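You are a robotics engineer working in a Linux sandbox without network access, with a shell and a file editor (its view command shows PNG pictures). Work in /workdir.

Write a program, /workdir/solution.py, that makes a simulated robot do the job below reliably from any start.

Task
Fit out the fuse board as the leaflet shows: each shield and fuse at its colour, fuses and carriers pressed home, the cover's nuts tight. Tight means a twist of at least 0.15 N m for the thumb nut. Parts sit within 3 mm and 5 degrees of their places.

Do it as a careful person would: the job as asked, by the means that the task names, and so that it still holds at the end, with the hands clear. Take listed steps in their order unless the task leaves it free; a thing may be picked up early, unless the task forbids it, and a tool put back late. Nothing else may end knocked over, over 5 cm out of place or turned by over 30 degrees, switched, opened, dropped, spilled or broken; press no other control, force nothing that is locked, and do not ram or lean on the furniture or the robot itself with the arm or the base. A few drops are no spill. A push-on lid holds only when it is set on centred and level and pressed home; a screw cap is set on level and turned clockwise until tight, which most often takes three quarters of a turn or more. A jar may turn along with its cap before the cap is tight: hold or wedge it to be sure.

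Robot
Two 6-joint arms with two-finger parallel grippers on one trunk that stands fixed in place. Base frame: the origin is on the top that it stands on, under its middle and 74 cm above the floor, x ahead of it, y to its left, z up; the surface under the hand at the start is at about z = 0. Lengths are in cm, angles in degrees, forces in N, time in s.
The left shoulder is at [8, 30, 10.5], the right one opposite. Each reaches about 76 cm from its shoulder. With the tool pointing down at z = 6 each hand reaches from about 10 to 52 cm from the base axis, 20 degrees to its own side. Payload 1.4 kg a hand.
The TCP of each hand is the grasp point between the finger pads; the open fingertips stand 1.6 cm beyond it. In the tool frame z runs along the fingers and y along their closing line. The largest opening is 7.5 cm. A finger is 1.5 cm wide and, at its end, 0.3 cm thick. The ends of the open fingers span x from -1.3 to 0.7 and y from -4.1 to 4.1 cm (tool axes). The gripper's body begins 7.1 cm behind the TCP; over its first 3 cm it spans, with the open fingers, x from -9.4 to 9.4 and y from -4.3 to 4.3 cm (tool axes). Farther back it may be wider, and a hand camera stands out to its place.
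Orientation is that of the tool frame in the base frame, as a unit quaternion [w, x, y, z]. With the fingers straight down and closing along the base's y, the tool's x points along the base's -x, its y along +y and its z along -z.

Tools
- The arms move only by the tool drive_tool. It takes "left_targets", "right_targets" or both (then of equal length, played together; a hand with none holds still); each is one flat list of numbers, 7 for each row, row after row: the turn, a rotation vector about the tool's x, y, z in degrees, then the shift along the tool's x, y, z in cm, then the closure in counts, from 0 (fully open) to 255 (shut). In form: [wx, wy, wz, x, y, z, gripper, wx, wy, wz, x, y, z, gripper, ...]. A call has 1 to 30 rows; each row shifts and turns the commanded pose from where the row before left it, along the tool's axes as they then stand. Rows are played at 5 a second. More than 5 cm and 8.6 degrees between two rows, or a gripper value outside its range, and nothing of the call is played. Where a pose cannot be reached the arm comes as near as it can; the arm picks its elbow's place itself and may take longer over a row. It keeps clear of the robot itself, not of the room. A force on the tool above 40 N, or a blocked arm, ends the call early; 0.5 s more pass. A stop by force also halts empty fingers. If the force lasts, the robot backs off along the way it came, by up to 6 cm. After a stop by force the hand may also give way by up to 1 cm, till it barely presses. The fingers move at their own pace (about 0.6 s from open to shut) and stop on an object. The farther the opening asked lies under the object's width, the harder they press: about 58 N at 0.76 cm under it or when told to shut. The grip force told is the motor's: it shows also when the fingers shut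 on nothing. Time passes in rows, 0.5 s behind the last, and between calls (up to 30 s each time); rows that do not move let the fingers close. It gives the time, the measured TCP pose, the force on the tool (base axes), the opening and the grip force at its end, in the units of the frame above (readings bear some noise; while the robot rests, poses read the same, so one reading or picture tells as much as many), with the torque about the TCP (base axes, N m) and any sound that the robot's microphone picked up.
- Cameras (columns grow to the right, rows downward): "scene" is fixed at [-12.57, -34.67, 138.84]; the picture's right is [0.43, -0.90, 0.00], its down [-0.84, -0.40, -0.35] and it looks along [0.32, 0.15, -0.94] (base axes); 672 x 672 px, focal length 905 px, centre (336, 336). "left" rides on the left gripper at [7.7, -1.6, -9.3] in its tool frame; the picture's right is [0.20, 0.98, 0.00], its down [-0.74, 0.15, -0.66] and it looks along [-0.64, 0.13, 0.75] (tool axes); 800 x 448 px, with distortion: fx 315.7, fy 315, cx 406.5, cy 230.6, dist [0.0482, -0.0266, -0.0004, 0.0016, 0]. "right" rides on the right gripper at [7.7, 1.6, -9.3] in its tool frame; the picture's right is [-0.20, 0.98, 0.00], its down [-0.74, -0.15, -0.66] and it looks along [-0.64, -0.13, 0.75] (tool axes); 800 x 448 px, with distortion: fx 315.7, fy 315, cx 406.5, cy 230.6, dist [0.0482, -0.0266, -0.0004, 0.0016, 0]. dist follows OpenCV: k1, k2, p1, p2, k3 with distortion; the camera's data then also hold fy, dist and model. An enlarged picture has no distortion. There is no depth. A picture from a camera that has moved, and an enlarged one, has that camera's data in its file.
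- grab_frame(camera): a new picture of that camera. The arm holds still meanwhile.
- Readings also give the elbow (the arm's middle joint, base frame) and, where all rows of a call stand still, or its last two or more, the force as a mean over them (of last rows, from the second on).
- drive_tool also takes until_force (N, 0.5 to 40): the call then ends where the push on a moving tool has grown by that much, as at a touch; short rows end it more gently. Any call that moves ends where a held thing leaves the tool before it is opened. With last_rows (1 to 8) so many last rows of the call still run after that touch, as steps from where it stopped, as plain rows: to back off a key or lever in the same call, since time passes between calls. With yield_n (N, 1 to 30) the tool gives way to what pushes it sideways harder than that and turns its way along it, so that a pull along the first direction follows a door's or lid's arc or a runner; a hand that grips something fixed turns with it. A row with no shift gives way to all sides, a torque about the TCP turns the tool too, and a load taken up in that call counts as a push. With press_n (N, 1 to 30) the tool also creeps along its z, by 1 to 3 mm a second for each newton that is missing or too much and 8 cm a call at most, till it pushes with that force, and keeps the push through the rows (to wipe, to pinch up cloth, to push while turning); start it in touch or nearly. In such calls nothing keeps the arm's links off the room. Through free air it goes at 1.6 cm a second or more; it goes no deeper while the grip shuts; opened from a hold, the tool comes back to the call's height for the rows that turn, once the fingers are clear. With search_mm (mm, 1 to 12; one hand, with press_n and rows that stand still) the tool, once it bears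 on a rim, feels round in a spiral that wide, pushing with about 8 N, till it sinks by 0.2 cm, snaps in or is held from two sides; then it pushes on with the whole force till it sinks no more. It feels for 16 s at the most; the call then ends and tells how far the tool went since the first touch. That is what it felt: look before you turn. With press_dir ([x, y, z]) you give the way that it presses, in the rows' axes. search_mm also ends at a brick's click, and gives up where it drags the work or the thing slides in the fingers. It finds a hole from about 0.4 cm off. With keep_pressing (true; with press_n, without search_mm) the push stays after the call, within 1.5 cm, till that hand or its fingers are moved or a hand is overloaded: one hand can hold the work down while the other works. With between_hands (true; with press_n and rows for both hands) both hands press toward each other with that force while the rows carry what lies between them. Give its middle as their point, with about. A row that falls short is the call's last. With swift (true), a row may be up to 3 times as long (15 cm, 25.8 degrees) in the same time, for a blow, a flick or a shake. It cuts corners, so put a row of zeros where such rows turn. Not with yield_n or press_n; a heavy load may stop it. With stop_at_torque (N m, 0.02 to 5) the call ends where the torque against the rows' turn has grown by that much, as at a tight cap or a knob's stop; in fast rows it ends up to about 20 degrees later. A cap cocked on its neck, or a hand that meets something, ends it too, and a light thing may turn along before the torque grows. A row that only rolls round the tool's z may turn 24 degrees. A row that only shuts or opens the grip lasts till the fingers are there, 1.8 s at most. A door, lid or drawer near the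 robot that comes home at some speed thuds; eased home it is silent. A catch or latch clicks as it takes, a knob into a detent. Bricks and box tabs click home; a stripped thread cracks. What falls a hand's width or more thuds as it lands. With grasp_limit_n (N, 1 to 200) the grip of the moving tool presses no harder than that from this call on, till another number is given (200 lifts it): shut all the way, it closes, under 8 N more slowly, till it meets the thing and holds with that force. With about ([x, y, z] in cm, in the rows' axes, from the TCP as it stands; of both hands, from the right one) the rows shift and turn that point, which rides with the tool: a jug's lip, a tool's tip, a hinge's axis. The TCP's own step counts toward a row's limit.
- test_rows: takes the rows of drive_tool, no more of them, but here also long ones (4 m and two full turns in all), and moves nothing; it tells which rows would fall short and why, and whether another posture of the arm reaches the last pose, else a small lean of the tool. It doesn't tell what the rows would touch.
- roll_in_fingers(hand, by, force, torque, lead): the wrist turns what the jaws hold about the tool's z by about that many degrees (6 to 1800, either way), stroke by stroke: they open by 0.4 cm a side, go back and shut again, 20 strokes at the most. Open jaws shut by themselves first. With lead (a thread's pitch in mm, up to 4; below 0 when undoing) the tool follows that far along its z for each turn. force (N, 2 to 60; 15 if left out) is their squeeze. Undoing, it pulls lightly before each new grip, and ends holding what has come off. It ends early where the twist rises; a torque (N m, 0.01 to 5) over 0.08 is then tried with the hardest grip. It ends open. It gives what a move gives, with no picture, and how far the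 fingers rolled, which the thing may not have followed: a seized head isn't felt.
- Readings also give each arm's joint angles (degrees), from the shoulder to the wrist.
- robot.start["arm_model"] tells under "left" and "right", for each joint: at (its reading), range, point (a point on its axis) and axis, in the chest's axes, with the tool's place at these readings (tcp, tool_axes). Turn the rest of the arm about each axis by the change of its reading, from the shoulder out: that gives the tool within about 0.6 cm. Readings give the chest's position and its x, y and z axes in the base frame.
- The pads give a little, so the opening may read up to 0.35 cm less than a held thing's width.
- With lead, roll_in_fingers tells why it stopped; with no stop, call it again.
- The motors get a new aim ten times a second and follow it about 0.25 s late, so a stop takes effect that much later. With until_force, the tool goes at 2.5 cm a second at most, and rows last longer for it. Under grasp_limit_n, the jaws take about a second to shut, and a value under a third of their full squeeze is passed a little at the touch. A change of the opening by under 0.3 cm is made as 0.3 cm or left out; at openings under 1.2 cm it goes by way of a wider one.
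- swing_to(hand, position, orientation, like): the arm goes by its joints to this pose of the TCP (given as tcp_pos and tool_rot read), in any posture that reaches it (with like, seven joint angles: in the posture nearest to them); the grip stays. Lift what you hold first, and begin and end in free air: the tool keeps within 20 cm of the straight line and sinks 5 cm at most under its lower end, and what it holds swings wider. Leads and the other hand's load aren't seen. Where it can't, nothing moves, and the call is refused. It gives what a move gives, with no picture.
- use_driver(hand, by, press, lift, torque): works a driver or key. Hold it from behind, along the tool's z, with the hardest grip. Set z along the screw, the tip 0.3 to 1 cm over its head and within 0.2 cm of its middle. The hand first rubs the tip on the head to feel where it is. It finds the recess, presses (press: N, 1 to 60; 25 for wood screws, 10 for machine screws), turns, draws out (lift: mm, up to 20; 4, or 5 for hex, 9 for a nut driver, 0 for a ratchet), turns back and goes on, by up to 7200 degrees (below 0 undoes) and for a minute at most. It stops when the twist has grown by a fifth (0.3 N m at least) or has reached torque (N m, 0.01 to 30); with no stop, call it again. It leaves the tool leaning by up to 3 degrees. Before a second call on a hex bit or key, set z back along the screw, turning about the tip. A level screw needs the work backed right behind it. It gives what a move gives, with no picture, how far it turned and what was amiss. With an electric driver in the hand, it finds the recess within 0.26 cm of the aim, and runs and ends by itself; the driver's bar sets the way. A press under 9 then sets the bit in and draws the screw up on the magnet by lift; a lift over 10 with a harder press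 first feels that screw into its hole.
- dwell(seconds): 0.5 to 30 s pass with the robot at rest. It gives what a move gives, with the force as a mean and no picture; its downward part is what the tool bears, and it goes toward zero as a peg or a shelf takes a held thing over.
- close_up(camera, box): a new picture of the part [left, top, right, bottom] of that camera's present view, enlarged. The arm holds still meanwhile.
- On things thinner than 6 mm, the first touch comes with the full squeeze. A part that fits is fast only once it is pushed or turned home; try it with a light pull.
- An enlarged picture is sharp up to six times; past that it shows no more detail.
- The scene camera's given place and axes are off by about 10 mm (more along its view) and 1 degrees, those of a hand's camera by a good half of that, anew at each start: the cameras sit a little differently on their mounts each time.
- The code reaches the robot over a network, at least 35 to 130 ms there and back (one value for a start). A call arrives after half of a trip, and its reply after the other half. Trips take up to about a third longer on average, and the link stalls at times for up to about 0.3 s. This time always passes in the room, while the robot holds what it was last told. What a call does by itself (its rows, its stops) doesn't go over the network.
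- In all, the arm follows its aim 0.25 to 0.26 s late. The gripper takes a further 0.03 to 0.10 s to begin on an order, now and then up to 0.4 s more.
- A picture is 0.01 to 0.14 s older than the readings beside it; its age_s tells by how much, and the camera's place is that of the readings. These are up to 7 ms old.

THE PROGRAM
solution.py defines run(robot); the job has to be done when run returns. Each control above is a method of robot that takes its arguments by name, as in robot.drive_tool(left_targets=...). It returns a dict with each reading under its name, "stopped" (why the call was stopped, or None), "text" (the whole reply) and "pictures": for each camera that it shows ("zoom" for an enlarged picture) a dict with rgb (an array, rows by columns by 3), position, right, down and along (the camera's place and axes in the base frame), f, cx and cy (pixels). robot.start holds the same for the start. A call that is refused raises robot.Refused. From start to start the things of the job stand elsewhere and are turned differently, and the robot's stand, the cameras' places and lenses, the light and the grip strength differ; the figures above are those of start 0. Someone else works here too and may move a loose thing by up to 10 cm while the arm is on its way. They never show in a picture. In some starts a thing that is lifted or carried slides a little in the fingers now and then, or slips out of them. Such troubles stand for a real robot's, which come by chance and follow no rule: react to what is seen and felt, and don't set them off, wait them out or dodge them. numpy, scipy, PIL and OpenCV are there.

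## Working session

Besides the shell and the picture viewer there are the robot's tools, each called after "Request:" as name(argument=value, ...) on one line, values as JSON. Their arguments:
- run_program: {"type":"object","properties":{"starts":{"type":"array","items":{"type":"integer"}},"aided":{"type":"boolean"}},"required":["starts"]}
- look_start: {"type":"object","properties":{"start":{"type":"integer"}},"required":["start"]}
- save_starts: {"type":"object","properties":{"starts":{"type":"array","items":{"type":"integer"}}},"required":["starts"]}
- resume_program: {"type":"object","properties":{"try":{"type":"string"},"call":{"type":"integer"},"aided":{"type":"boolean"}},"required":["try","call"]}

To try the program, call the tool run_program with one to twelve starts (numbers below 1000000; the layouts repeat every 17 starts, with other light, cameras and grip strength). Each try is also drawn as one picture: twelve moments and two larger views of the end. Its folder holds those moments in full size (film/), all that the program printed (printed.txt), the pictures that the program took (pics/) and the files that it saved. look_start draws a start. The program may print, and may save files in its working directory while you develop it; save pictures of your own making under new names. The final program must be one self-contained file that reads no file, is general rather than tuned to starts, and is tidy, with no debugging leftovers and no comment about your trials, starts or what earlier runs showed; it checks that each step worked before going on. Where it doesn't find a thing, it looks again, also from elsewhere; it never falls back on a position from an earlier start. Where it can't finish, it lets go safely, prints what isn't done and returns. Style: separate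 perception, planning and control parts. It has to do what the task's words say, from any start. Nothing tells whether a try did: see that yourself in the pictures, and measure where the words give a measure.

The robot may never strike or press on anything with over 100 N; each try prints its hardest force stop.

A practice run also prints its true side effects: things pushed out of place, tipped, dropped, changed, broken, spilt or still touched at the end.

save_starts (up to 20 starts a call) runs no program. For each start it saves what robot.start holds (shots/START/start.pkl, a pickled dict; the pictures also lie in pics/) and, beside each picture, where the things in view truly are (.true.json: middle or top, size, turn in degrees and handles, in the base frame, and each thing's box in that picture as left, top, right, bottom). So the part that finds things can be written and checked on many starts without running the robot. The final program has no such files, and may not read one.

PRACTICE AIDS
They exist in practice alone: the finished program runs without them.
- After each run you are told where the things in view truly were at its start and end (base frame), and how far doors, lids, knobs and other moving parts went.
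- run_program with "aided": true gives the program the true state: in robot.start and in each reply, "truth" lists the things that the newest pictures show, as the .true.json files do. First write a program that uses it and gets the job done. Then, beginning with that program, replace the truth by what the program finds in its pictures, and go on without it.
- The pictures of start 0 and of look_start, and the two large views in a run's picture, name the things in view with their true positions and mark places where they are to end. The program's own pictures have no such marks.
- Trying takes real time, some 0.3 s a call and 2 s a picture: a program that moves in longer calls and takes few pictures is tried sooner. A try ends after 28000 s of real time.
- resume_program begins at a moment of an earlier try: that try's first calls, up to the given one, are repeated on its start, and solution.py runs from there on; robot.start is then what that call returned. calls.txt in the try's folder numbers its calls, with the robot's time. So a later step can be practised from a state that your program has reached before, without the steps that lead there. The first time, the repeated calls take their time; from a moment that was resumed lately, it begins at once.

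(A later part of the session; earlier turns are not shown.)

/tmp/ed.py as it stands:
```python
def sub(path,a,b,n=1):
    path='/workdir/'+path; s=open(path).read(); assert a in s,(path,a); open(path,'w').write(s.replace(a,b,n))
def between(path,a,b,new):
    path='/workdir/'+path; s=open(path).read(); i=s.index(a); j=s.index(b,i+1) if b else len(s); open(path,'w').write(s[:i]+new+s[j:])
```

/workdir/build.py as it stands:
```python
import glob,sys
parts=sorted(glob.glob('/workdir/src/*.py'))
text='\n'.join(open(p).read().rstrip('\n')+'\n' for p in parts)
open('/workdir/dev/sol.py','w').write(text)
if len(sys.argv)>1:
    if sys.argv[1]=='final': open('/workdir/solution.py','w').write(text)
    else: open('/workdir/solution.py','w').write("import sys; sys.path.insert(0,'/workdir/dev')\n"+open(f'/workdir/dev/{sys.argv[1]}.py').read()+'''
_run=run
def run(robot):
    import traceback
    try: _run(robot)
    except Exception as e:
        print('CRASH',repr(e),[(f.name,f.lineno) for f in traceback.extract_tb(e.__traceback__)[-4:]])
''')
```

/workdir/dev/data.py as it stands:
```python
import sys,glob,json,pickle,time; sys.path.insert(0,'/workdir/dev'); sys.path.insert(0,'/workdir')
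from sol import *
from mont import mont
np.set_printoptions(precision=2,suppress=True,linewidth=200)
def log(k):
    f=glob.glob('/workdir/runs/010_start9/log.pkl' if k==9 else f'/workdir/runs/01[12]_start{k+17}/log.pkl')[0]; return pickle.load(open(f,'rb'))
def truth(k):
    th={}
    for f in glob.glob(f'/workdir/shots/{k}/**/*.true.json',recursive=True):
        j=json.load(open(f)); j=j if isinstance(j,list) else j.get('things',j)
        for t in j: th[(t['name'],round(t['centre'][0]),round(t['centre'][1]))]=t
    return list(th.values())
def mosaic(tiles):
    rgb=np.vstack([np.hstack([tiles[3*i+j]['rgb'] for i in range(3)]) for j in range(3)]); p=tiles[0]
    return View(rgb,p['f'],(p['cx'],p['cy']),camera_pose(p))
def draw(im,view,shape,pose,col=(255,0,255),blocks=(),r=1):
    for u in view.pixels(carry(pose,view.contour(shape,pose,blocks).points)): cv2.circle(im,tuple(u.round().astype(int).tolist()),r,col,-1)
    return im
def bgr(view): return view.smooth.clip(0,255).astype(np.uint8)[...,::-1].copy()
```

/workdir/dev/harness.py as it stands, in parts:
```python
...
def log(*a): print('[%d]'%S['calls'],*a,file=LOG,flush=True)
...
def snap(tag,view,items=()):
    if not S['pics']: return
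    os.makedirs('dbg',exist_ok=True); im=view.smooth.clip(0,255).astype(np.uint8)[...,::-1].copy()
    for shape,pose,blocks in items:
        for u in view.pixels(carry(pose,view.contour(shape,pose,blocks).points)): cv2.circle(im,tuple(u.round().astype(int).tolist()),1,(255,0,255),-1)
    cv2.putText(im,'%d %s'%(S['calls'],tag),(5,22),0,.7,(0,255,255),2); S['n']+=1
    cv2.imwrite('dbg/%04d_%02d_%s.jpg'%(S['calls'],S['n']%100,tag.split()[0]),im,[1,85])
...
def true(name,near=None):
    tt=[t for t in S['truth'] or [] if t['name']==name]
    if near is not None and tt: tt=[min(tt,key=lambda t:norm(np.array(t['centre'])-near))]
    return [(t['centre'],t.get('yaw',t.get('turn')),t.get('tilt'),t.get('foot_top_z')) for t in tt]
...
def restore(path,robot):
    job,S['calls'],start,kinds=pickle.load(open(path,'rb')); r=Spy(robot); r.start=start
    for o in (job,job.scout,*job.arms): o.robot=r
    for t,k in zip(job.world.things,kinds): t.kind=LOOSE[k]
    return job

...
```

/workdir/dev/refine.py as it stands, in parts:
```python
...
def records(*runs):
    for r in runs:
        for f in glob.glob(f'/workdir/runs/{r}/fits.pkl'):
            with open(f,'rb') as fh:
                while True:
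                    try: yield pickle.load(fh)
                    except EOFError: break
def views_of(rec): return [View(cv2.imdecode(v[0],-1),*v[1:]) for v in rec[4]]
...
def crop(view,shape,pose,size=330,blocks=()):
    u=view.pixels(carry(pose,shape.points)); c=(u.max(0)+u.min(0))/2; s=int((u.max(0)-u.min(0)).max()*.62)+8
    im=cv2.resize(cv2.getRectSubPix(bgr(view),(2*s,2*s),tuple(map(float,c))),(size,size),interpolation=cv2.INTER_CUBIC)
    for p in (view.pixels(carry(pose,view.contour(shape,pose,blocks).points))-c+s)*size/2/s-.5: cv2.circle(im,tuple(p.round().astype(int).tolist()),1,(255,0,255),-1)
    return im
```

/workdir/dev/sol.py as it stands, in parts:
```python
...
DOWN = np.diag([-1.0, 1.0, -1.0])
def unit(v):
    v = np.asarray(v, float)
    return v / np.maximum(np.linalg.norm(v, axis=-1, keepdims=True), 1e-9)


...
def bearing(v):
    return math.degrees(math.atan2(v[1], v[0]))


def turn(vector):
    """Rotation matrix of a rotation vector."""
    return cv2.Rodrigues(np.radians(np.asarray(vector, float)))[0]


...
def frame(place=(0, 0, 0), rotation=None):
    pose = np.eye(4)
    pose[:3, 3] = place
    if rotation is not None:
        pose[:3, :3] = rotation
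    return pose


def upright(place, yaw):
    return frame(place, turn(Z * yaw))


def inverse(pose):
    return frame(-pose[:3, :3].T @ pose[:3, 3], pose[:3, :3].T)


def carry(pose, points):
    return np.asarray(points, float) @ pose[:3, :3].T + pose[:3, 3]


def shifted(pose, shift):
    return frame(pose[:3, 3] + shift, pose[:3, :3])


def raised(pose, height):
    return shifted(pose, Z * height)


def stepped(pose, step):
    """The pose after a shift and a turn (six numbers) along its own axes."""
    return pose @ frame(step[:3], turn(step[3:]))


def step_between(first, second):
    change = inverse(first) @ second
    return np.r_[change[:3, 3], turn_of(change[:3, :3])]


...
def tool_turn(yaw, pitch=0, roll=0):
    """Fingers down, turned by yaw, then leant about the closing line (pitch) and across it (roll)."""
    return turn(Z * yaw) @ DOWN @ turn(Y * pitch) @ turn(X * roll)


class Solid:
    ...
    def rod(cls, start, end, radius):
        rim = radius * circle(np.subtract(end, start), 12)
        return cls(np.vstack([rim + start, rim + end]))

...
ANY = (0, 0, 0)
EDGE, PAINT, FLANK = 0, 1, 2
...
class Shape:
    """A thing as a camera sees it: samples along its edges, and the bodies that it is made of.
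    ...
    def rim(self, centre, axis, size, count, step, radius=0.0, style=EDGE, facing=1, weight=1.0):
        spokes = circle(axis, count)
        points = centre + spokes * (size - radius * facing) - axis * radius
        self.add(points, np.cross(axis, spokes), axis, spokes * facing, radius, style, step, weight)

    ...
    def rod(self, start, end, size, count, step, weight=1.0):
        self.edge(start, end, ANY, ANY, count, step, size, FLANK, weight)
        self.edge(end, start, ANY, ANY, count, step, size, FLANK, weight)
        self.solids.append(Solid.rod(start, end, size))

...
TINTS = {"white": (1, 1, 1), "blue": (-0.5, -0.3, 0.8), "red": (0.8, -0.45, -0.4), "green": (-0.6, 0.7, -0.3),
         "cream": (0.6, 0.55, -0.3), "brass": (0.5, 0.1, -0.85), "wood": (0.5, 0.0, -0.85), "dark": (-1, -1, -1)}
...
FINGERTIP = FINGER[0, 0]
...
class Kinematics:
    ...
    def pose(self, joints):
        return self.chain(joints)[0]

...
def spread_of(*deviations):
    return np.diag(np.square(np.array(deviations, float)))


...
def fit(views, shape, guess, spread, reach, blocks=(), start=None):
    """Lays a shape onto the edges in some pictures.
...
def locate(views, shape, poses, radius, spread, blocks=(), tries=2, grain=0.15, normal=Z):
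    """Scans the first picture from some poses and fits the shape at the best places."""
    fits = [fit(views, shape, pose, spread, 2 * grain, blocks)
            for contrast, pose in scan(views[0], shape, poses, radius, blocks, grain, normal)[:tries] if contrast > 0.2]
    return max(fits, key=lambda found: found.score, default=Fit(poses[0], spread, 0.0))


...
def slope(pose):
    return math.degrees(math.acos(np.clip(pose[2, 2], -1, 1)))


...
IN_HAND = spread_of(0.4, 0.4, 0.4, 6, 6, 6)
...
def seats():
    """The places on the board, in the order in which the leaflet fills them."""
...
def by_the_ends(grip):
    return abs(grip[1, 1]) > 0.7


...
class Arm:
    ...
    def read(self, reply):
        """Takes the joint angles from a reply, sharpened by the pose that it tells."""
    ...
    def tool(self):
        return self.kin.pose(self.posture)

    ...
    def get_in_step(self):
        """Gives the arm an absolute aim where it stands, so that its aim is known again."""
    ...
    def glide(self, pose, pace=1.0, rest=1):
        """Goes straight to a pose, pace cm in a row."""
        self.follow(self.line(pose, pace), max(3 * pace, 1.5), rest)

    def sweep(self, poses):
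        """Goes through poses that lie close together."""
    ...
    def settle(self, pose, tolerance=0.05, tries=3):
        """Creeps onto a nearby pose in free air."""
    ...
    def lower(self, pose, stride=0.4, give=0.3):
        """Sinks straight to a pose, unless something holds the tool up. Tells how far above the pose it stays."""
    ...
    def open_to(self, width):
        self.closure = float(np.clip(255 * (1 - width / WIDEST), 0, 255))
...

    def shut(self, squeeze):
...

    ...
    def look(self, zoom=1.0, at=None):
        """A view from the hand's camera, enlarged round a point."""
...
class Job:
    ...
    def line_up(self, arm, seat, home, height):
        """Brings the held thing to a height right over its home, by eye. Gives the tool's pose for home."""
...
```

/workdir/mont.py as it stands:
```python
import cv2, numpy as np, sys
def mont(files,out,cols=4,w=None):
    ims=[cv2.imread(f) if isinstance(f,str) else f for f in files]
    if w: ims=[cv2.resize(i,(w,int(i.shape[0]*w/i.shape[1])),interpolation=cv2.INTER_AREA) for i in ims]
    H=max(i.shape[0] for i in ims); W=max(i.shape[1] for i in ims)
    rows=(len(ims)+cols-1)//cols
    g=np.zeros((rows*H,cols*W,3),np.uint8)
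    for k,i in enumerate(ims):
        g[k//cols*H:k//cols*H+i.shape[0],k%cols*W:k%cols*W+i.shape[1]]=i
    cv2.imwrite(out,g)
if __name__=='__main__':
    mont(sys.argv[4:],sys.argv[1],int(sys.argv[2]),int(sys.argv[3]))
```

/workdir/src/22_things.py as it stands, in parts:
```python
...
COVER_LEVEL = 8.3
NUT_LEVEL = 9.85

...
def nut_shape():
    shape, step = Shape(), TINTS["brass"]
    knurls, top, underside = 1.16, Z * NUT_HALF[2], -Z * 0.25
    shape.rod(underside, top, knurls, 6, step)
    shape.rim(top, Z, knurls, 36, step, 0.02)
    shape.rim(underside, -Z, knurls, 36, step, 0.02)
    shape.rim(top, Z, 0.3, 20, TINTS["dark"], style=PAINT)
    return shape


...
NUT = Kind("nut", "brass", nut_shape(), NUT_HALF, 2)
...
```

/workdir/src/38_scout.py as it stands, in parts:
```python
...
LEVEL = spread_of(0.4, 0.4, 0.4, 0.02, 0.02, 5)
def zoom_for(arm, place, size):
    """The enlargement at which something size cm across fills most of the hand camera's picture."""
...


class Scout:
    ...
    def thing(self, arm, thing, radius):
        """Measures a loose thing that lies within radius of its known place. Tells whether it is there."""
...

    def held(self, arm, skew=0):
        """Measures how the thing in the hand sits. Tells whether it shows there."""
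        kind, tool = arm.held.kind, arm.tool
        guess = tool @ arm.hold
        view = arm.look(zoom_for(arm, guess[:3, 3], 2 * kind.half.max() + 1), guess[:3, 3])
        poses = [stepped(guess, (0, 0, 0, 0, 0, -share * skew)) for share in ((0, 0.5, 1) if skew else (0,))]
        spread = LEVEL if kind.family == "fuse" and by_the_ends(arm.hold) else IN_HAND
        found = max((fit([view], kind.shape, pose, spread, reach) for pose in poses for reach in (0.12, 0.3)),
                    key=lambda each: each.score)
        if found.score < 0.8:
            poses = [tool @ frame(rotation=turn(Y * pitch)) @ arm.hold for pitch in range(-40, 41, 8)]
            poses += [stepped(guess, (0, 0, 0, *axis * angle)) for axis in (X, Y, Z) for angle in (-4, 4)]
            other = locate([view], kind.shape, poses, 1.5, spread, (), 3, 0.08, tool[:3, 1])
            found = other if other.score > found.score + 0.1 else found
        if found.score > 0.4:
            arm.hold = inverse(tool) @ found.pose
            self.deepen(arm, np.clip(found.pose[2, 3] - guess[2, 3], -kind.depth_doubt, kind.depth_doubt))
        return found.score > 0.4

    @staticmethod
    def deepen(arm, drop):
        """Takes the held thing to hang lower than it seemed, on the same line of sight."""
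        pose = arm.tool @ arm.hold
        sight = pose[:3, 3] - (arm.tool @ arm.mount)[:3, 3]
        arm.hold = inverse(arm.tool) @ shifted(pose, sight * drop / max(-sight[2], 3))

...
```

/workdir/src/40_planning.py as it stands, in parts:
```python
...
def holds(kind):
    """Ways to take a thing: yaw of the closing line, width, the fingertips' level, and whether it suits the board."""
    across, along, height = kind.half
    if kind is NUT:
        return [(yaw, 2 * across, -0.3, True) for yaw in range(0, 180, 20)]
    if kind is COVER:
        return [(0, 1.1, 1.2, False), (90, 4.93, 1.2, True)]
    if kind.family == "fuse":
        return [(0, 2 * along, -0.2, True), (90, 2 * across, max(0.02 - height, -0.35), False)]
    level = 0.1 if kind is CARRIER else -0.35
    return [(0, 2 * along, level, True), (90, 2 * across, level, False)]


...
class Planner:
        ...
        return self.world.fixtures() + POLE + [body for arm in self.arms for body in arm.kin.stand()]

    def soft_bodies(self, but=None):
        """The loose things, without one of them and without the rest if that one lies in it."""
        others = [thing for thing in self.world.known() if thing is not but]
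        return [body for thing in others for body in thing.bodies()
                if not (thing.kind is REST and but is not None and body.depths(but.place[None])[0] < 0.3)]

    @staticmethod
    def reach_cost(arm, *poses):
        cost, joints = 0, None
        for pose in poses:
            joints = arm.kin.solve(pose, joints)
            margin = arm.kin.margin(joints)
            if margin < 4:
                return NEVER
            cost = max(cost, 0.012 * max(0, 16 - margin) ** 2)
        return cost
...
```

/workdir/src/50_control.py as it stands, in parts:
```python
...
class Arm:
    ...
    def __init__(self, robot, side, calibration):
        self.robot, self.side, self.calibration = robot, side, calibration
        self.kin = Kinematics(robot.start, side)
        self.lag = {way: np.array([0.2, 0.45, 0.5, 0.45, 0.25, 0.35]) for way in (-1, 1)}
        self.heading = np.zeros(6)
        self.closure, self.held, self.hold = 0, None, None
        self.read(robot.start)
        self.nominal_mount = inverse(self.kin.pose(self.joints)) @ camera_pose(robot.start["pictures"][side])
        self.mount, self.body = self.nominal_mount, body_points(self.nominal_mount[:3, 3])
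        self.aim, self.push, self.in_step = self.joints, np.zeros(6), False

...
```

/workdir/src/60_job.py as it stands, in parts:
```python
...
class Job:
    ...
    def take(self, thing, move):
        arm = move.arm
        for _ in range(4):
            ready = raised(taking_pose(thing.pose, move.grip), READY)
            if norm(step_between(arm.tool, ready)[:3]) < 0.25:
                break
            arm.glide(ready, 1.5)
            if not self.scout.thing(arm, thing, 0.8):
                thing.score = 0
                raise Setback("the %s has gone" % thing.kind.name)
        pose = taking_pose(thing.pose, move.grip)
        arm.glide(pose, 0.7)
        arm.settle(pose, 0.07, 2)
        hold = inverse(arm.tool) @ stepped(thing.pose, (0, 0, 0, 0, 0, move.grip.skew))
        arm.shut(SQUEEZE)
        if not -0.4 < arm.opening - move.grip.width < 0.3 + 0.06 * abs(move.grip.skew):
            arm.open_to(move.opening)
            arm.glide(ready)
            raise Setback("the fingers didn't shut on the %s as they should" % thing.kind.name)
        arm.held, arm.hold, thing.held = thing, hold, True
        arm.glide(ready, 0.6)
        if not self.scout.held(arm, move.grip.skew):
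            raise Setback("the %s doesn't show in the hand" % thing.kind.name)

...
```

```bash
cd /workdir && cut -c1-220 runs/031_start30/log.txt
```

```text
[1037] 0 F 8 7.2 w 2.16 tw -0.01 -> 0.01 lag6 0.54 [0.7 1.6 0.2] miss [-0.18  0.31  0.09] [ 0.   -0.02  0.  ] [-0.01  0.04 -0.01  0.22]
[1038] >> [([32.5, -21.7, 10.0], 171.0, 0, [9.3, 10.7])]
[1042] 1 F 8 7.2 w 2.24 tw -0.01 -> 0.01 lag6 0.62 [1.8 2.1 0.1] miss [0.13 0.05 0.04] [0.13 0.05 0.04] [ 0.11  0.02 -0.06  0.35]
[1049] 2 F 8 7.4 w 2.24 tw -0.03 -> 0.02 lag6 0.34 [2.5 0.8 0.5] miss [0.13 0.06 0.03] [-0.13  0.05  0.01] [-0.13  0.03  0.01  0.36]
[1050] >> [([32.5, -21.7, 9.9], -63.0, 0, [9.2, 10.6])]
[1054] 3 F 8 9.6 w 2.16 tw -0.05 -> 0.06 lag6 0.37 [1.5 3.2 1. ] miss [ 0.09  0.03 -0.06] [ 0.09  0.03 -0.06] [ 0.04  0.02 -0.04  0.31]
[1058] 4 F 8 10.8 w 2.21 tw -0.02 -> 0.01 lag6 0.55 [1.  0.  0.2] miss [ 0.1  -0.01 -0.08] [ 0.1  -0.01 -0.08] [ 0.1   0.04 -0.09  0.37]
[1059] >> [([32.5, -21.7, 9.9], 54.0, 0, [9.2, 10.6])]
[1063] 5 F 8 9.8 w 2.21 tw -0.01 -> 0.07 lag6 0.74 [ 1.2  0.3 -0.4] miss [ 0.01  0.08 -0.  ] [ 0.01  0.08 -0.  ] [ 0.08  0.03 -0.01  0.71]
[1069] 6 F 8 7.4 w 2.24 tw -0.02 -> 0.03 lag6 0.48 [1.8 0.9 0.4] miss [ 0.13  0.17 -0.01] [ 0.03  0.03 -0.03] [-0.04  0.02 -0.02  0.44]
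[1070] >> [([32.5, -21.7, 9.8], -174.0, 0, [9.1, 10.5])]
[1074] 7 F 8 7.5 w 2.24 tw -0.03 -> 0.05 lag6 0.37 [0.9 0.5 0.2] miss [ 0.06 -0.04  0.04] [ 0.06 -0.04  0.04] [-0.01  0.04  0.02  0.22]
[1078] 8 F 8 11.7 w 2.13 tw -0.04 -> 0.09 lag6 0.85 [2.2 0.2 0.3] miss [ 0.06  0.01 -0.06] [ 0.06  0.01 -0.06] [ 0.14  0.01 -0.02  0.72]
[1079] >> [([32.5, -21.7, 9.8], 13.0, 0, [9.1, 10.5])]
[1083] 9 F 8 12.0 w 2.16 tw 0.00 -> 0.06 lag6 1.16 [ 0.4  0.4 -0.4] miss [-0.01  0.03  0.01] [-0.01  0.03  0.01] [0.26 0.01 0.01 1.02]
[1089] 10 F 8 8.5 w 2.18 tw 0.00 -> 0.10 lag6 1.06 [1.4 0.7 0.6] miss [0.09 0.2  0.  ] [ 0.03 -0.05 -0.01] [ 0.44 -0.    0.05  0.79]
[1090] >> [([32.5, -21.7, 9.8], 11.0, 0, [9.1, 10.5])]
[1097] 11 F 8 7.1 w 2.21 tw 0.03 -> 0.12 lag6 1.11 [ 1.7 -0.6  2.3] miss [ 0.16  0.13 -0.03] [0.03 0.09 0.04] [0.28 0.01 0.05 0.94]
[1098] >> [([32.5, -21.7, 9.8], 7.0, 0, [9.1, 10.5])]
[1098] checkpoint snug
[1102] 12 F 8 7.3 w 2.21 tw 0.00 -> 0.09 lag6 0.95 [-1.5 -0.4 -0.4] miss [0.06 0.03 0.01] [0.06 0.03 0.01] [ 0.22 -0.   -0.03  1.03]
[1103] >> [([32.5, -21.7, 9.8], 7.0, 0, [9.1, 10.5])]
[1107] 13 F 12 13.5 w 2.21 tw -0.04 -> 0.10 lag6 1.05 [-0.3 -1.5  0. ] miss [-0.12  0.03  0.06] [-0.12  0.03  0.06] [-0.13 -0.02  0.05  1.01]
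[1108] >> [([32.5, -21.7, 9.8], 7.0, 0, [9.1, 10.5])]
[1112] 14 F 16 13.5 w 2.21 tw -0.04 -> 0.16 lag6 1.53 [-1.8 -0.4 -0.4] miss [-0.01  0.01  0.01] [-0.01  0.01  0.01] [ 0.04 -0.   -0.02  1.45]
[1113] >> [([32.5, -21.7, 9.8], 6.0, 0, [9.1, 10.5])]
[1117] 15 F 20 16.6 w 2.21 tw -0.03 -> 0.21 lag6 1.73 [-0.8 -0.2  1. ] miss [-0.07  0.07  0.09] [-0.07  0.07  0.09] [-0.02  0.01  0.09  1.62]
[1118] >> [([32.5, -21.7, 9.8], 6.0, 0, [9.1, 10.5])]
[1122] 16 F 26 21.5 w 2.18 tw -0.03 -> 0.25 lag6 1.92 [-1.2 -1.1  0. ] miss [ 0.02 -0.    0.03] [ 0.02 -0.    0.03] [-0.09 -0.01  0.04  1.79]
[1123] >> [([32.5, -21.7, 9.8], 5.0, 0, [9.1, 10.5])]
[1127] 17 F 34 34.9 w 2.16 tw -0.05 -> 0.24 lag6 1.92 [-1.1  0.3 -0.1] miss [0.02 0.09 0.07] [0.02 0.09 0.07] [ 0.23 -0.   -0.    2.12]
[1128] >> [([32.5, -21.7, 9.8], 3.0, 0, [9.1, 10.5])]
[1135] 18 F 44 35.3 w 2.18 tw 0.01 -> 0.21 lag6 2.08 [-1.5 -0.3  0.3] miss [-0.13  0.07  0.09] [ 0.02  0.02 -0.03] [ 0.35  0.01 -0.08  2.19]
[1136] >> [([32.5, -21.7, 9.8], 2.0, 0, [9.1, 10.5])]
[1140] 19 F 58 58.6 w 2.16 tw 0.01 -> 0.18 lag6 2.24 [-0.5  0.7 -0.5] miss [-0.09  0.05 -0.03] [-0.09  0.05 -0.03] [-0.    0.02 -0.05  2.24]
[1141] >> [([32.5, -21.7, 9.8], 1.0, 0, [9.1, 10.5])]
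[1145] 20 F 200 58.7 w 2.16 tw -0.02 -> 0.22 lag6 1.84 [-1.1 -0.1  0.2] miss [0.1  0.04 0.03] [0.1  0.04 0.03] [ 0.37  0.01 -0.02  2.02]
[1146] >> [([32.5, -21.7, 9.8], 1.0, 0, [9.1, 10.5])]
```

```bash
cd /workdir && cat > dev/e_8.py <<'E'
from harness import *
def brief(o,side): return ' | '.join(l for l in o['text'].split('\n') if not l.startswith(('left_','right_','chest','clock','truth')))[:500]+' w %.2f'%o[side+'_grip_width']
def run(robot):
    job=restore('/workdir/runs/031_start30/cp_snug.pkl',robot); W=job.world; S_=seats(); arm=job.arms[1]
    T=lambda:true('thumb nut',np.array([32.5,-21.7,10]))
    axis=np.array([32.53,-20.88,10.13])
    def at(yaw,z=9.75-.3): 
        R=tool_turn(yaw); return frame(np.r_[axis[:2],z+FINGERTIP]+R[:,0]*.2,R)
    now=-9; hi=80
    def back():
        arm.open_to(3.2); arm.sweep([at(y) for y in np.linspace(now,hi,2+int((hi-now)/7))[1:]]); arm.get_in_step(); arm.settle(at(hi),.08,2)
    for k in range(2):
        back(); arm.shut(200); out=[]
        for now in np.arange(hi-2,hi-31,-2):
            arm.sweep([at(now)]); out.append('%.2f/%.1f'%(arm.twist,step_between(arm.tool,at(now))[5]))
        log(' '.join(out)); arm.look(3,axis); log('>>',T())
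    for k in range(3):
        back(); arm.shut(200); now=hi-(90 if k else 40)
        arm.sweep([at(y) for y in np.linspace(hi,now,1+int((hi-now)/7))[1:]]); log('long',arm.twist,step_between(arm.tool,at(now))); snap('long',arm.look(3,axis)); log('>>',T())
    for tq in (.15,.3,.6):
        back(); arm.shut(15)
        o=job.robot.roll_in_fingers(hand=arm.side,by=90,lead=0.8,torque=tq,force=15); arm.read(o); log(tq,brief(o,arm.side),step_between(arm.tool,at(hi))); arm.closure=0
        snap('roll',arm.look(3,axis)); log('>>',T()); arm.get_in_step(); now=bearing(arm.tool[:3,1])-90; arm.glide(at(now)); now=min(now,hi-1)
    arm.open_to(5); arm.glide(raised(arm.tool,2))
E
python3 build.py e_8
```

```text
(no output)
```

Request:
resume_program(try="031_start30", call=1098, aided=true)

```text
start 30: the program ran to its end; ended at 1461 s after 94 calls; force stops 0; side effects: none; picture: runs/032_start30/film.png
truly, at the start (base frame, cm): white fuse shield middle [34.3, -2.3, 0.5], turned 114.0 degrees; blue fuse shield middle [38.8, -13.6, 0.5], turned -92.0 degrees; red fuse shield middle [44.2, 5.6, 0.5], turned -83.0 degrees; green fuse shield middle [43.0, -3.3, 0.5], turned 97.0 degrees; fuse cover middle [34.9, -62.8, 2.6], turned -91.0 degrees; white cartridge fuse middle [41.7, -8.2, 0.3], turned 40.0 degrees; blue cartridge fuse middle [11.5, -7.9, 0.5], turned 126.0 degrees; red cartridge fuse middle [21.2, 8.4, 0.6], turned 73.0 degrees; green cartridge fuse middle [31.4, -8.0, 0.8], turned -23.0 degrees; fuse carrier middle [12.4, -43.4, 1.6], turned -162.0 degrees; fuse carrier middle [17.8, -54.8, 1.6], turned -13.0 degrees; fuse carrier middle [24.3, -58.7, 1.6], turned -12.0 degrees; fuse carrier middle [26.5, -73.0, 1.6], turned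 113.0 degrees; thumb nut middle [33.1, 22.3, 0.7], turned 140.0 degrees; thumb nut middle [18.4, 13.0, 0.7], turned 28.0 degrees; fuse board leaflet middle [58.6, -38.3, 13.3], turned -107.0 degrees
truly, at the end (base frame, cm): white fuse shield middle [32.5, -24.9, 4.7], turned -91.0 degrees; blue fuse shield middle [32.4, -28.3, 4.7], turned 90.0 degrees; red fuse shield middle [32.5, -31.6, 4.7], turned -90.0 degrees; green fuse shield middle [32.5, -35.1, 4.7], turned -90.0 degrees; fuse cover middle [32.4, -30.0, 8.3], turned -90.0 degrees; fuse carrier middle [32.5, -35.1, 6.8], turned 90.0 degrees; fuse carrier middle [32.5, -24.9, 6.8], turned 90.0 degrees; fuse carrier middle [32.5, -28.3, 6.8], turned -90.0 degrees; fuse carrier middle [32.5, -31.7, 6.8], turned 90.0 degrees; thumb nut middle [33.1, 22.3, 0.7], turned 140.0 degrees; thumb nut middle [32.5, -21.7, 9.8], turned -32.0 degrees; fuse rest middle [17.0, -7.1, 1.2], turned -121.0 degrees; fuse board leaflet middle [58.6, -38.3, 13.3], turned -107.0 degrees; large burner cap middle [21.5, 83.0, 0.6], turned -90.0 degrees; large burner base middle [39.5, 82.5, 1.2], turned -90.0 degrees
```

```bash
cd /workdir && cut -c1-330 runs/032_start30/log.txt
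```

```text
[1117] 0.20/1.5 0.26/2.3 0.23/2.3 0.32/2.7 0.33/2.8 0.40/3.1 0.40/3.5 0.37/3.1 0.36/3.0 0.30/2.3 0.26/2.2 0.25/2.0 0.20/2.0 0.15/1.2 0.07/1.0
[1118] >> [([32.5, -21.7, 9.8], -4.0, 0, [9.1, 10.5])]
[1139] 0.25/1.8 0.37/2.9 0.43/3.6 0.45/3.6 0.51/4.1 0.48/3.7 0.56/4.0 0.58/4.4 0.59/4.5 0.61/4.8 0.65/4.9 0.67/4.8 0.59/4.6 0.58/4.2 0.55/3.9
[1140] >> [([32.5, -21.7, 9.8], -22.0, 0, [9.1, 10.5])]
[1147] long 0.59 [-0.32  0.03 -0.    0.23 -1.13  4.17]
[1148] >> [([32.5, -21.7, 9.8], -30.0, 0, [9.1, 10.5])]
[1155] long 0.44 [ 0.17  0.05 -0.    0.29  0.72  3.64]
[1156] >> [([32.5, -21.7, 9.8], -31.0, 0, [9.1, 10.5])]
[1162] long 0.49 [ 0.15  0.03 -0.02  0.18  0.64  3.56]
[1163] >> [([32.5, -21.7, 9.8], -32.0, 0, [9.1, 10.5])]
[1170]    .. roll_in_fingers sound: None stopped: the twist at the wrist rose to the torque asked for [-0.4, -0.2, 0.0] [-0.9, -1.0, 0.3]
[1170] 0.15 fingers rolled: 20.0 | strokes: 2 | stopped: the twist at the wrist rose to the torque asked for w 3.50 [  0.04  -0.15  -0.08   0.9   -0.16 -23.87]
[1171] >> [([32.5, -21.7, 9.8], -32.0, 0, [9.1, 10.5])]
[1178] 0.3 fingers rolled: 90.0 | strokes: 2 w 3.53 [  0.53  -0.15   0.04  -0.62  -0.16 -89.01]
[1179] >> [([32.5, -21.7, 9.8], -32.0, 0, [9.1, 10.5])]
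[1187] 0.6 fingers rolled: 90.0 | strokes: 2 w 3.53 [  0.41  -0.21   0.04  -0.23   0.37 -89.82]
[1188] >> [([32.5, -21.7, 9.8], -32.0, 0, [9.1, 10.5])]
```

```bash
cd /workdir/dev && cat > r_nut.py <<'E'
from refine import *
def nut(k=1.16,u=-.25,h=.3,mode=0,k2=1.16):
    shape, step = Shape(), TINTS["brass"]
    top, underside = Z*.7, Z*u
    shape.rod(underside, top, k2, 6, step,.5)
    shape.rim(top, Z, k, 36, step, 0.02,weight=.5)
    shape.rim(underside, -Z, k, 36, step, 0.02,weight=.5)
    shape.rim(top, Z, h, 24, ANY if mode else TINTS["dark"], style=PAINT)
    if mode>1: shape.rim(top, Z, k, 36, ANY, style=PAINT,weight=.5)
    return shape
recs=[r for r in records('028_start30','029_start30') if r[3]=='nut']
ims=[]
for mode in (0,1,2):
    sh=nut(mode=mode); out=[]
    for r in recs[5:]:
        v=views_of(r); f=fit(v,sh,r[5].pose,spread_of(.5,.5,.5,.02,.02,1) if 0 else IN_HAND,.15)
        out.append('%s %.2f %s %.1f'%(r[0][0],f.score,carry(inverse(r[7]),f.pose[:3,3]) if r[0]=='held' else f.pose[:3,3],slope(f.pose)))
        if mode==2: ims.append(crop(v[0],sh,f.pose,300))
    print(mode,' | '.join(out))
cv2.imwrite('/workdir/v/a.png',np.hstack(ims[1:]))
E
python3 r_nut.py
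```

```text
0 t 0.94 [17.99 13.68  0.65] 0.7 | t 0.94 [17.95 13.66  0.79] 1.0 | h 0.58 [-0.02 -0.05  1.38] 2.0 | h 0.36 [ 0.12 -0.02  1.6 ] 3.0 | h 0.26 [ 0.13 -0.02  1.59] 1.6 | h 0.36 [ 0.13 -0.02  1.59] 2.2 | h 0.37 [ 0.12 -0.02  1.61] 2.6
1 t 0.94 [17.99 13.68  0.66] 0.8 | t 0.94 [17.95 13.66  0.79] 1.0 | h 0.87 [-0.01 -0.04  1.36] 0.8 | h 0.88 [ 0.07 -0.04  1.66] 3.8 | h 0.88 [ 0.06 -0.04  1.67] 5.5 | h 0.90 [ 0.04 -0.05  1.68] 2.9 | h 0.90 [ 0.04 -0.05  1.69] 6.4
2 t 0.96 [17.99 13.68  0.66] 1.0 | t 0.96 [17.96 13.66  0.77] 1.1 | h 0.86 [-0.02 -0.04  1.38] 1.1 | h 0.90 [ 0.07 -0.04  1.66] 3.2 | h 0.92 [ 0.04 -0.05  1.7 ] 5.3 | h 0.90 [ 0.04 -0.05  1.7 ] 2.5 | h 0.90 [ 0.03 -0.05  1.71] 6.1
```

View /workdir/v/a.png

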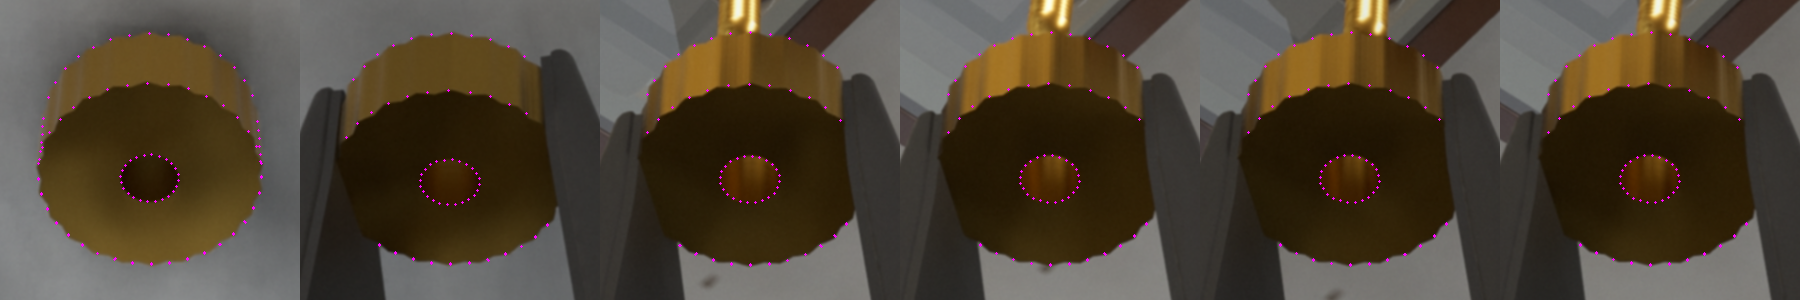

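```bash
cd /workdir/dev && cat >> r_nut.py <<'E'
print()
sh=nut(mode=2)
for sp in (spread_of(.4,.4,.4,.02,.02,.02),):
    out=[]
    for r in recs[5:]:
        v=views_of(r); g=frame(r[5].pose[:3,3],r[7][:3,:3]@DOWN) if r[0]=='held' else frame(r[5].pose[:3,3])
        f=fit(v,sh,g,sp,.15)
        out.append('%s %.2f %s'%(r[0][0],f.score,carry(inverse(r[7]),f.pose[:3,3]) if r[0]=='held' else f.pose[:3,3]))
    print(' | '.join(out))
E
python3 r_nut.py | tail -1
```

```text
t 0.96 [18.03 13.66  0.59] | t 0.94 [17.98 13.63  0.74] | h 0.86 [-0.09 -0.06  1.45] | h 0.84 [ 0.18 -0.02  1.54] | h 0.86 [ 0.18 -0.03  1.55] | h 0.83 [ 0.19 -0.02  1.53] | h 0.84 [ 0.19 -0.02  1.53]
```

```bash
cd /workdir && python3 - <<'E'
import sys; sys.path.insert(0,'/workdir/dev')
from ed import *
between('src/22_things.py','    shape.rod(underside, top, knurls, 6, step)','    return shape\n\n\ndef rest_shape','''    shape.rod(underside, top, knurls, 6, step, 0.5)
    shape.rim(underside, -Z, knurls, 36, step, 0.02, weight=0.5)
    shape.rim(top, Z, knurls, 36, step, 0.02, weight=0.5)
    shape.rim(top, Z, knurls, 36, ANY, style=PAINT, weight=0.5)
    shape.rim(top, Z, 0.3, 24, ANY, style=PAINT)
''')
sub('src/22_things.py','NUT_LEVEL = 9.85','NUT_LEVEL = 9.82\nTHREAD = 0.48    # how far a nut is screwed down from where its thread takes')
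sub('src/38_scout.py','spread = LEVEL if kind.family == "fuse" and by_the_ends(arm.hold) else IN_HAND','spread = LEVEL if kind is NUT or kind.family == "fuse" and by_the_ends(arm.hold) else IN_HAND')
E
grep -n "def nut_shape" -A 12 src/22_things.py; cat dev/ed.py
cat > dev/e_8.py <<'E'
from harness import *
def run(robot):
    job=restore('/workdir/runs/029_start30/cp_nut.pkl',robot); W=job.world; S_=seats(); arm=job.arms[1]; seat=S_[13]
    T=lambda:true('thumb nut',np.array([32.5,-21.7,10]))
    arm.hold=frame(arm.hold[:3,3],DOWN); home=inverse(W.board)@frame(carry(W.board,seat.home[:3,3]),(arm.tool@arm.hold)[:3,:3]); home=upright(home[:3,3]+Z*THREAD,bearing(home[:3,0]))
    pose=job.line_up(arm,seat,home,1.2); axis=(pose@arm.hold)[:3,3]
    for off in ((.4,0),(-.4,0),(0,.4),(0,-.4),(.25,0),(-.25,0),(0,.25),(0,-.25),(0,0)):
        aim=shifted(pose,np.r_[off,0]); arm.settle(raised(aim,1.2),.04); s=arm.lower(raised(aim,-.4),.2,.22)-.4; arm.look(3,axis); log('>>',off,'%.2f'%s,(arm.tool[:3,3]-aim[:3,3]),T())
        if off!=(0,0): arm.glide(raised(aim,1.2),.4)
    for k in range(3):
        start=arm.tool; arm.glide(raised(start,.6),.3); arm.look(3,axis); log('pull',k,arm.tool[2,3]-start[2,3],arm.force,T()); arm.glide(raised(start,-.25),.3)
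        arm.sweep([frame(axis)@frame(rotation=turn(-Z*a))@frame(-axis)@raised(start,-.25) for a in np.linspace(0,40,7)[1:]])
E
python3 build.py e_8
```

```text
103:def nut_shape():
104-    shape, step = Shape(), TINTS["brass"]
105-    knurls, top, underside = 1.16, Z * NUT_HALF[2], -Z * 0.25
106-    shape.rod(underside, top, knurls, 6, step, 0.5)
107-    shape.rim(underside, -Z, knurls, 36, step, 0.02, weight=0.5)
108-    shape.rim(top, Z, knurls, 36, step, 0.02, weight=0.5)
109-    shape.rim(top, Z, knurls, 36, ANY, style=PAINT, weight=0.5)
110-    shape.rim(top, Z, 0.3, 24, ANY, style=PAINT)
111-    return shape
112-
113-
114-def rest_shape():
115-    shape = Shape()
def sub(path,a,b,n=1):
    path='/workdir/'+path; s=open(path).read(); assert a in s,(path,a); open(path,'w').write(s.replace(a,b,n))
def between(path,a,b,new):
    path='/workdir/'+path; s=open(path).read(); i=s.index(a); j=s.index(b,i+1) if b else len(s); open(path,'w').write(s[:i]+new+s[j:])
```

Request:
resume_program(try="029_start30", call=973, aided=true)

```text
start 30: the program ran to its end; ended at 1032 s after 4 calls; force stops 0; side effects: none; picture: runs/033_start30/film.png
truly, at the start (base frame, cm): white fuse shield middle [34.3, -2.3, 0.5], turned 114.0 degrees; blue fuse shield middle [38.8, -13.6, 0.5], turned -92.0 degrees; red fuse shield middle [44.2, 5.6, 0.5], turned -83.0 degrees; green fuse shield middle [43.0, -3.3, 0.5], turned 97.0 degrees; fuse cover middle [34.9, -62.8, 2.6], turned -91.0 degrees; white cartridge fuse middle [41.7, -8.2, 0.3], turned 40.0 degrees; blue cartridge fuse middle [11.5, -7.9, 0.5], turned 126.0 degrees; red cartridge fuse middle [21.2, 8.4, 0.6], turned 73.0 degrees; green cartridge fuse middle [31.4, -8.0, 0.8], turned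 -23.0 degrees; fuse carrier middle [12.4, -43.4, 1.6], turned -162.0 degrees; fuse carrier middle [17.8, -54.8, 1.6], turned -13.0 degrees; fuse carrier middle [24.3, -58.7, 1.6], turned -12.0 degrees; fuse carrier middle [26.5, -73.0, 1.6], turned 113.0 degrees; thumb nut middle [33.1, 22.3, 0.7], turned 140.0 degrees; thumb nut middle [18.4, 13.0, 0.7], turned 28.0 degrees; fuse board leaflet middle [58.6, -38.3, 13.3], turned -107.0 degrees
truly, at the end (base frame, cm): white fuse shield middle [32.5, -24.9, 4.7], turned -91.0 degrees; fuse cover middle [32.5, -30.0, 8.3], turned -90.0 degrees; fuse carrier middle [32.5, -35.1, 6.8], turned 90.0 degrees; fuse carrier middle [32.5, -24.9, 6.8], turned 90.0 degrees; fuse carrier middle [32.5, -28.3, 6.8], turned -90.0 degrees; fuse carrier middle [32.5, -31.7, 6.8], turned 90.0 degrees; thumb nut middle [33.1, 22.3, 0.7], turned 140.0 degrees; thumb nut middle [53.2, -19.6, 1.0], turned -162.0 degrees; fuse rest middle [17.0, -7.1, 1.2], turned -121.0 degrees; fuse board leaflet middle [58.6, -38.3, 13.3], turned -107.0 degrees; large burner cap middle [21.5, 83.0, 0.6], turned -90.0 degrees; large burner base middle [39.5, 82.5, 1.2], turned -90.0 degrees
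CRASH Setback('the right arm stopped: stopped in row 8 (right hand): the held thing left the tool; the commanded pose is now the measured one') [('settle', 1687), ('glide', 1662), ('follow', 1646), ('drive', 1620)]
```

```bash
cd /workdir && grep -v "board r\|lower" runs/033_start30/log.txt | cut -c1-200
```

```text
[976]    held r 0.40 [ 32.51 -20.88  11.48] slope 40.4 yaw 52.6 grip [ 1.34 -0.11  0.87  0.03 40.   -0.09] w 2.04
[977]    .. drive_tool sound: None stopped: stopped in row 8 (right hand): the held thing left the tool; the commanded pose is now the measured one [0.9, 0.4, 0.2] [0.3, 0.1, -0.3]
```

```bash
cd /workdir && python3 mont.py v/a.jpg 3 600 runs/029_start30/dbg/0971* runs/033_start30/dbg/*
```

```text
(no output)
```

View /workdir/v/a.jpg

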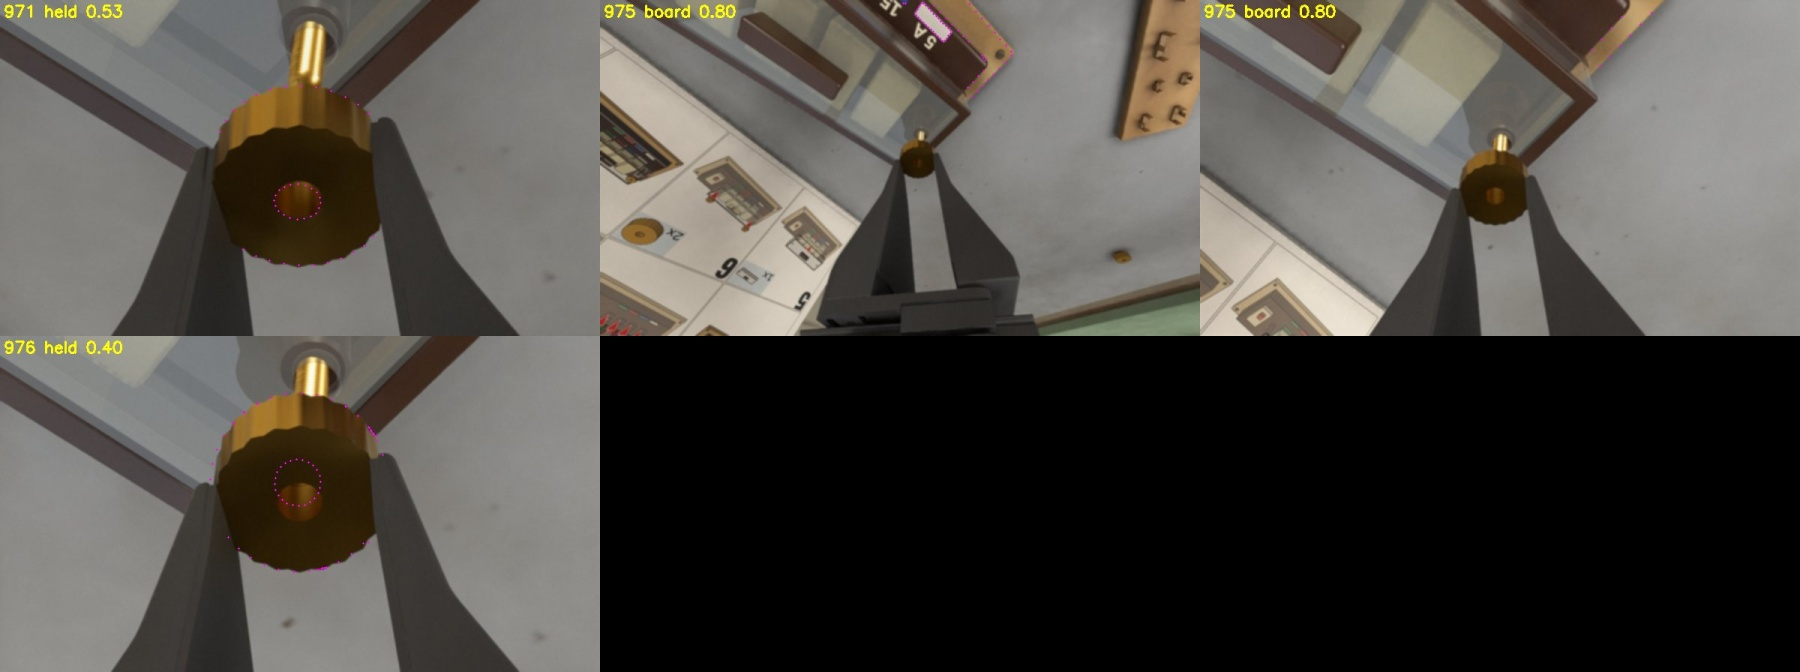

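```bash
cd /workdir && python3 - <<'E'
import sys; sys.path.insert(0,'/workdir/dev')
from ed import *
between('src/38_scout.py','    def held(self, arm, skew=0):','    @staticmethod\n    def deepen','''    def held(self, arm, skew=0):
        """Measures how the thing in the hand sits, also where it has slid. Tells whether it shows there."""
        kind, tool = arm.held.kind, arm.tool
        guess = tool @ arm.hold
        view = arm.look(zoom_for(arm, guess[:3, 3], 2 * kind.half.max() + 1.5), guess[:3, 3])
        poses = [stepped(guess, (0, 0, 0, 0, 0, -share * skew)) for share in ((0, 0.5, 1) if skew else (0,))]
        spread = LEVEL if kind is NUT or kind.family == "fuse" and by_the_ends(arm.hold) else IN_HAND
        found = max((fit([view], kind.shape, pose, spread, reach) for pose in poses for reach in (0.12, 0.3)),
                    key=lambda each: each.score)
        for turns in ([Y * 0], [axis * angle for axis in (X, Z) for angle in (-4, 4)],
                      [Y * angle for angle in (-16, -8, 8, 16)], [Y * angle for angle in (-45, -35, -25, 25, 35, 45)]):
            if found.score < 0.78:
                poses = [frame(guess[:3, 3], tool[:3, :3] @ turn(each) @ arm.hold[:3, :3]) for each in turns]
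                other = locate([view], kind.shape, poses, 1.6, spread, (), len(poses), 0.08, tool[:3, 1])
                found = other if other.score > found.score + 0.08 else found
        if found.score < 0.52:
            return False
        across = unit(np.cross(guess[:3, 3] - view.eye, tool[:3, 1]))
        if abs(across @ (found.pose[:3, 3] - guess[:3, 3])) < 0.2:
            arm.droop = np.clip(found.pose[2, 3] - guess[2, 3], -kind.depth_doubt, kind.depth_doubt)
        arm.hold = inverse(tool) @ found.pose
        self.deepen(arm, arm.droop)
        return True

''')
sub('src/50_control.py','self.closure, self.held, self.hold = 0, None, None','self.closure, self.held, self.hold, self.droop = 0, None, None, 0.0')
sub('src/60_job.py','arm.held, arm.hold, thing.held = thing, hold, True','arm.held, arm.hold, arm.droop, thing.held = thing, hold, 0.0, True')
sub('src/40_planning.py','[(yaw, 2 * across, -0.3, True) for yaw','[(yaw, 2 * across, -0.5, True) for yaw')
sub('dev/e_8.py',"    arm.hold=frame(","    arm.droop=0; arm.hold=frame(")
E
python3 build.py e_8
```

```text
(no output)
```

Request:
resume_program(try="029_start30", call=973, aided=true)

```text
start 30: the program ran to its end; ended at 1162 s after 139 calls; force stops 0; side effects: fuse nut is still touched; picture: runs/034_start30/film.png
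truly, at the start (base frame, cm): white fuse shield middle [34.3, -2.3, 0.5], turned 114.0 degrees; blue fuse shield middle [38.8, -13.6, 0.5], turned -92.0 degrees; red fuse shield middle [44.2, 5.6, 0.5], turned -83.0 degrees; green fuse shield middle [43.0, -3.3, 0.5], turned 97.0 degrees; fuse cover middle [34.9, -62.8, 2.6], turned -91.0 degrees; white cartridge fuse middle [41.7, -8.2, 0.3], turned 40.0 degrees; blue cartridge fuse middle [11.5, -7.9, 0.5], turned 126.0 degrees; red cartridge fuse middle [21.2, 8.4, 0.6], turned 73.0 degrees; green cartridge fuse middle [31.4, -8.0, 0.8], turned -23.0 degrees; fuse carrier middle [12.4, -43.4, 1.6], turned -162.0 degrees; fuse carrier middle [17.8, -54.8, 1.6], turned -13.0 degrees; fuse carrier middle [24.3, -58.7, 1.6], turned -12.0 degrees; fuse carrier middle [26.5, -73.0, 1.6], turned 113.0 degrees; thumb nut middle [33.1, 22.3, 0.7], turned 140.0 degrees; thumb nut middle [18.4, 13.0, 0.7], turned 28.0 degrees; fuse board leaflet middle [58.6, -38.3, 13.3], turned -107.0 degrees
truly, at the end (base frame, cm): white fuse shield middle [32.5, -24.9, 4.7], turned -91.0 degrees; blue fuse shield middle [32.4, -28.3, 4.7], turned 90.0 degrees; red fuse shield middle [32.5, -31.6, 4.7], turned -90.0 degrees; fuse cover middle [32.4, -30.0, 8.3], turned -90.0 degrees; fuse carrier middle [32.5, -35.1, 6.8], turned 90.0 degrees; fuse carrier middle [32.5, -24.9, 6.8], turned 90.0 degrees; fuse carrier middle [32.5, -28.3, 6.8], turned -90.0 degrees; fuse carrier middle [32.5, -31.7, 6.8], turned 90.0 degrees; thumb nut middle [33.1, 22.3, 0.7], turned 140.0 degrees; thumb nut middle [32.5, -21.7, 10.3], turned -24.0 degrees; fuse rest middle [17.0, -7.1, 1.2], turned -121.0 degrees; fuse board leaflet middle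 [58.6, -38.3, 13.3], turned -107.0 degrees; large burner cap middle [21.5, 83.0, 0.6], turned -90.0 degrees; large burner base middle [39.5, 82.5, 1.2], turned -90.0 degrees
```

```bash
cd /workdir && grep -v "board r\|lower" runs/034_start30/log.txt | cut -c1-200
```

```text
[976]    held r 0.71 [ 32.8  -20.73  10.88] slope 8.5 yaw 51.6 grip [ 0.21  0.01  2.2  -0.    0.   -0.02] w 2.04
[982]    held r 0.74 [ 32.27 -20.84  11.86] slope 2.1 yaw 51.7 grip [ 0.21  0.01  2.2  -0.    0.   -0.01] w 2.02
[997] >> (0.4, 0) 0.12 [0.06 0.06 0.12] [([32.8, -21.7, 10.9], 95.0, 7, [10.0, 11.7])]
[1010] >> (-0.4, 0) -0.02 [-0.07  0.02 -0.02] [([31.8, -21.7, 10.7], 95.0, 7, [9.9, 11.6])]
[1022] >> (0, 0.4) 0.05 [-0.04  0.05  0.05] [([32.2, -21.3, 10.8], 95.0, 7, [10.0, 11.6])]
[1035] >> (0, -0.4) 0.01 [0.03 0.02 0.01] [([32.3, -22.1, 10.8], 95.0, 7, [9.9, 11.6])]
[1048] >> (0.25, 0) -0.25 [-0.06  0.01 -0.25] [([32.5, -21.7, 10.5], 95.0, 6, [9.6, 11.3])]
[1061] >> (-0.25, 0) 0.04 [-0.1  -0.04  0.04] [([31.9, -21.8, 10.8], 95.0, 6, [9.9, 11.6])]
[1073] >> (0, 0.25) -0.36 [ 0.14 -0.19 -0.36] [([32.5, -21.7, 10.4], 95.0, 6, [9.6, 11.2])]
[1086] >> (0, -0.25) -0.01 [-0.07  0.02 -0.01] [([32.2, -22.0, 10.8], 95.0, 6, [9.9, 11.6])]
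[1100] >> (0, 0) -0.26 [ 0.14  0.03 -0.26] [([32.5, -21.7, 10.4], 96.0, 6, [9.6, 11.3])]
[1102] pull 0 0.6694218058420223 [ 0.8  0.  -0.3] [([32.6, -21.7, 11.1], 95.0, 6, [10.3, 11.9])]
[1106] pull 1 0.6552181910011683 [-3.2 -1.  -1.3] [([32.6, -21.7, 11.0], 56.0, 6, [10.1, 11.8])]
[1110] pull 2 0.6498068734073712 [-1.2  0.4 -1.1] [([32.6, -21.8, 11.0], 16.0, 5, [10.2, 11.8])]
```

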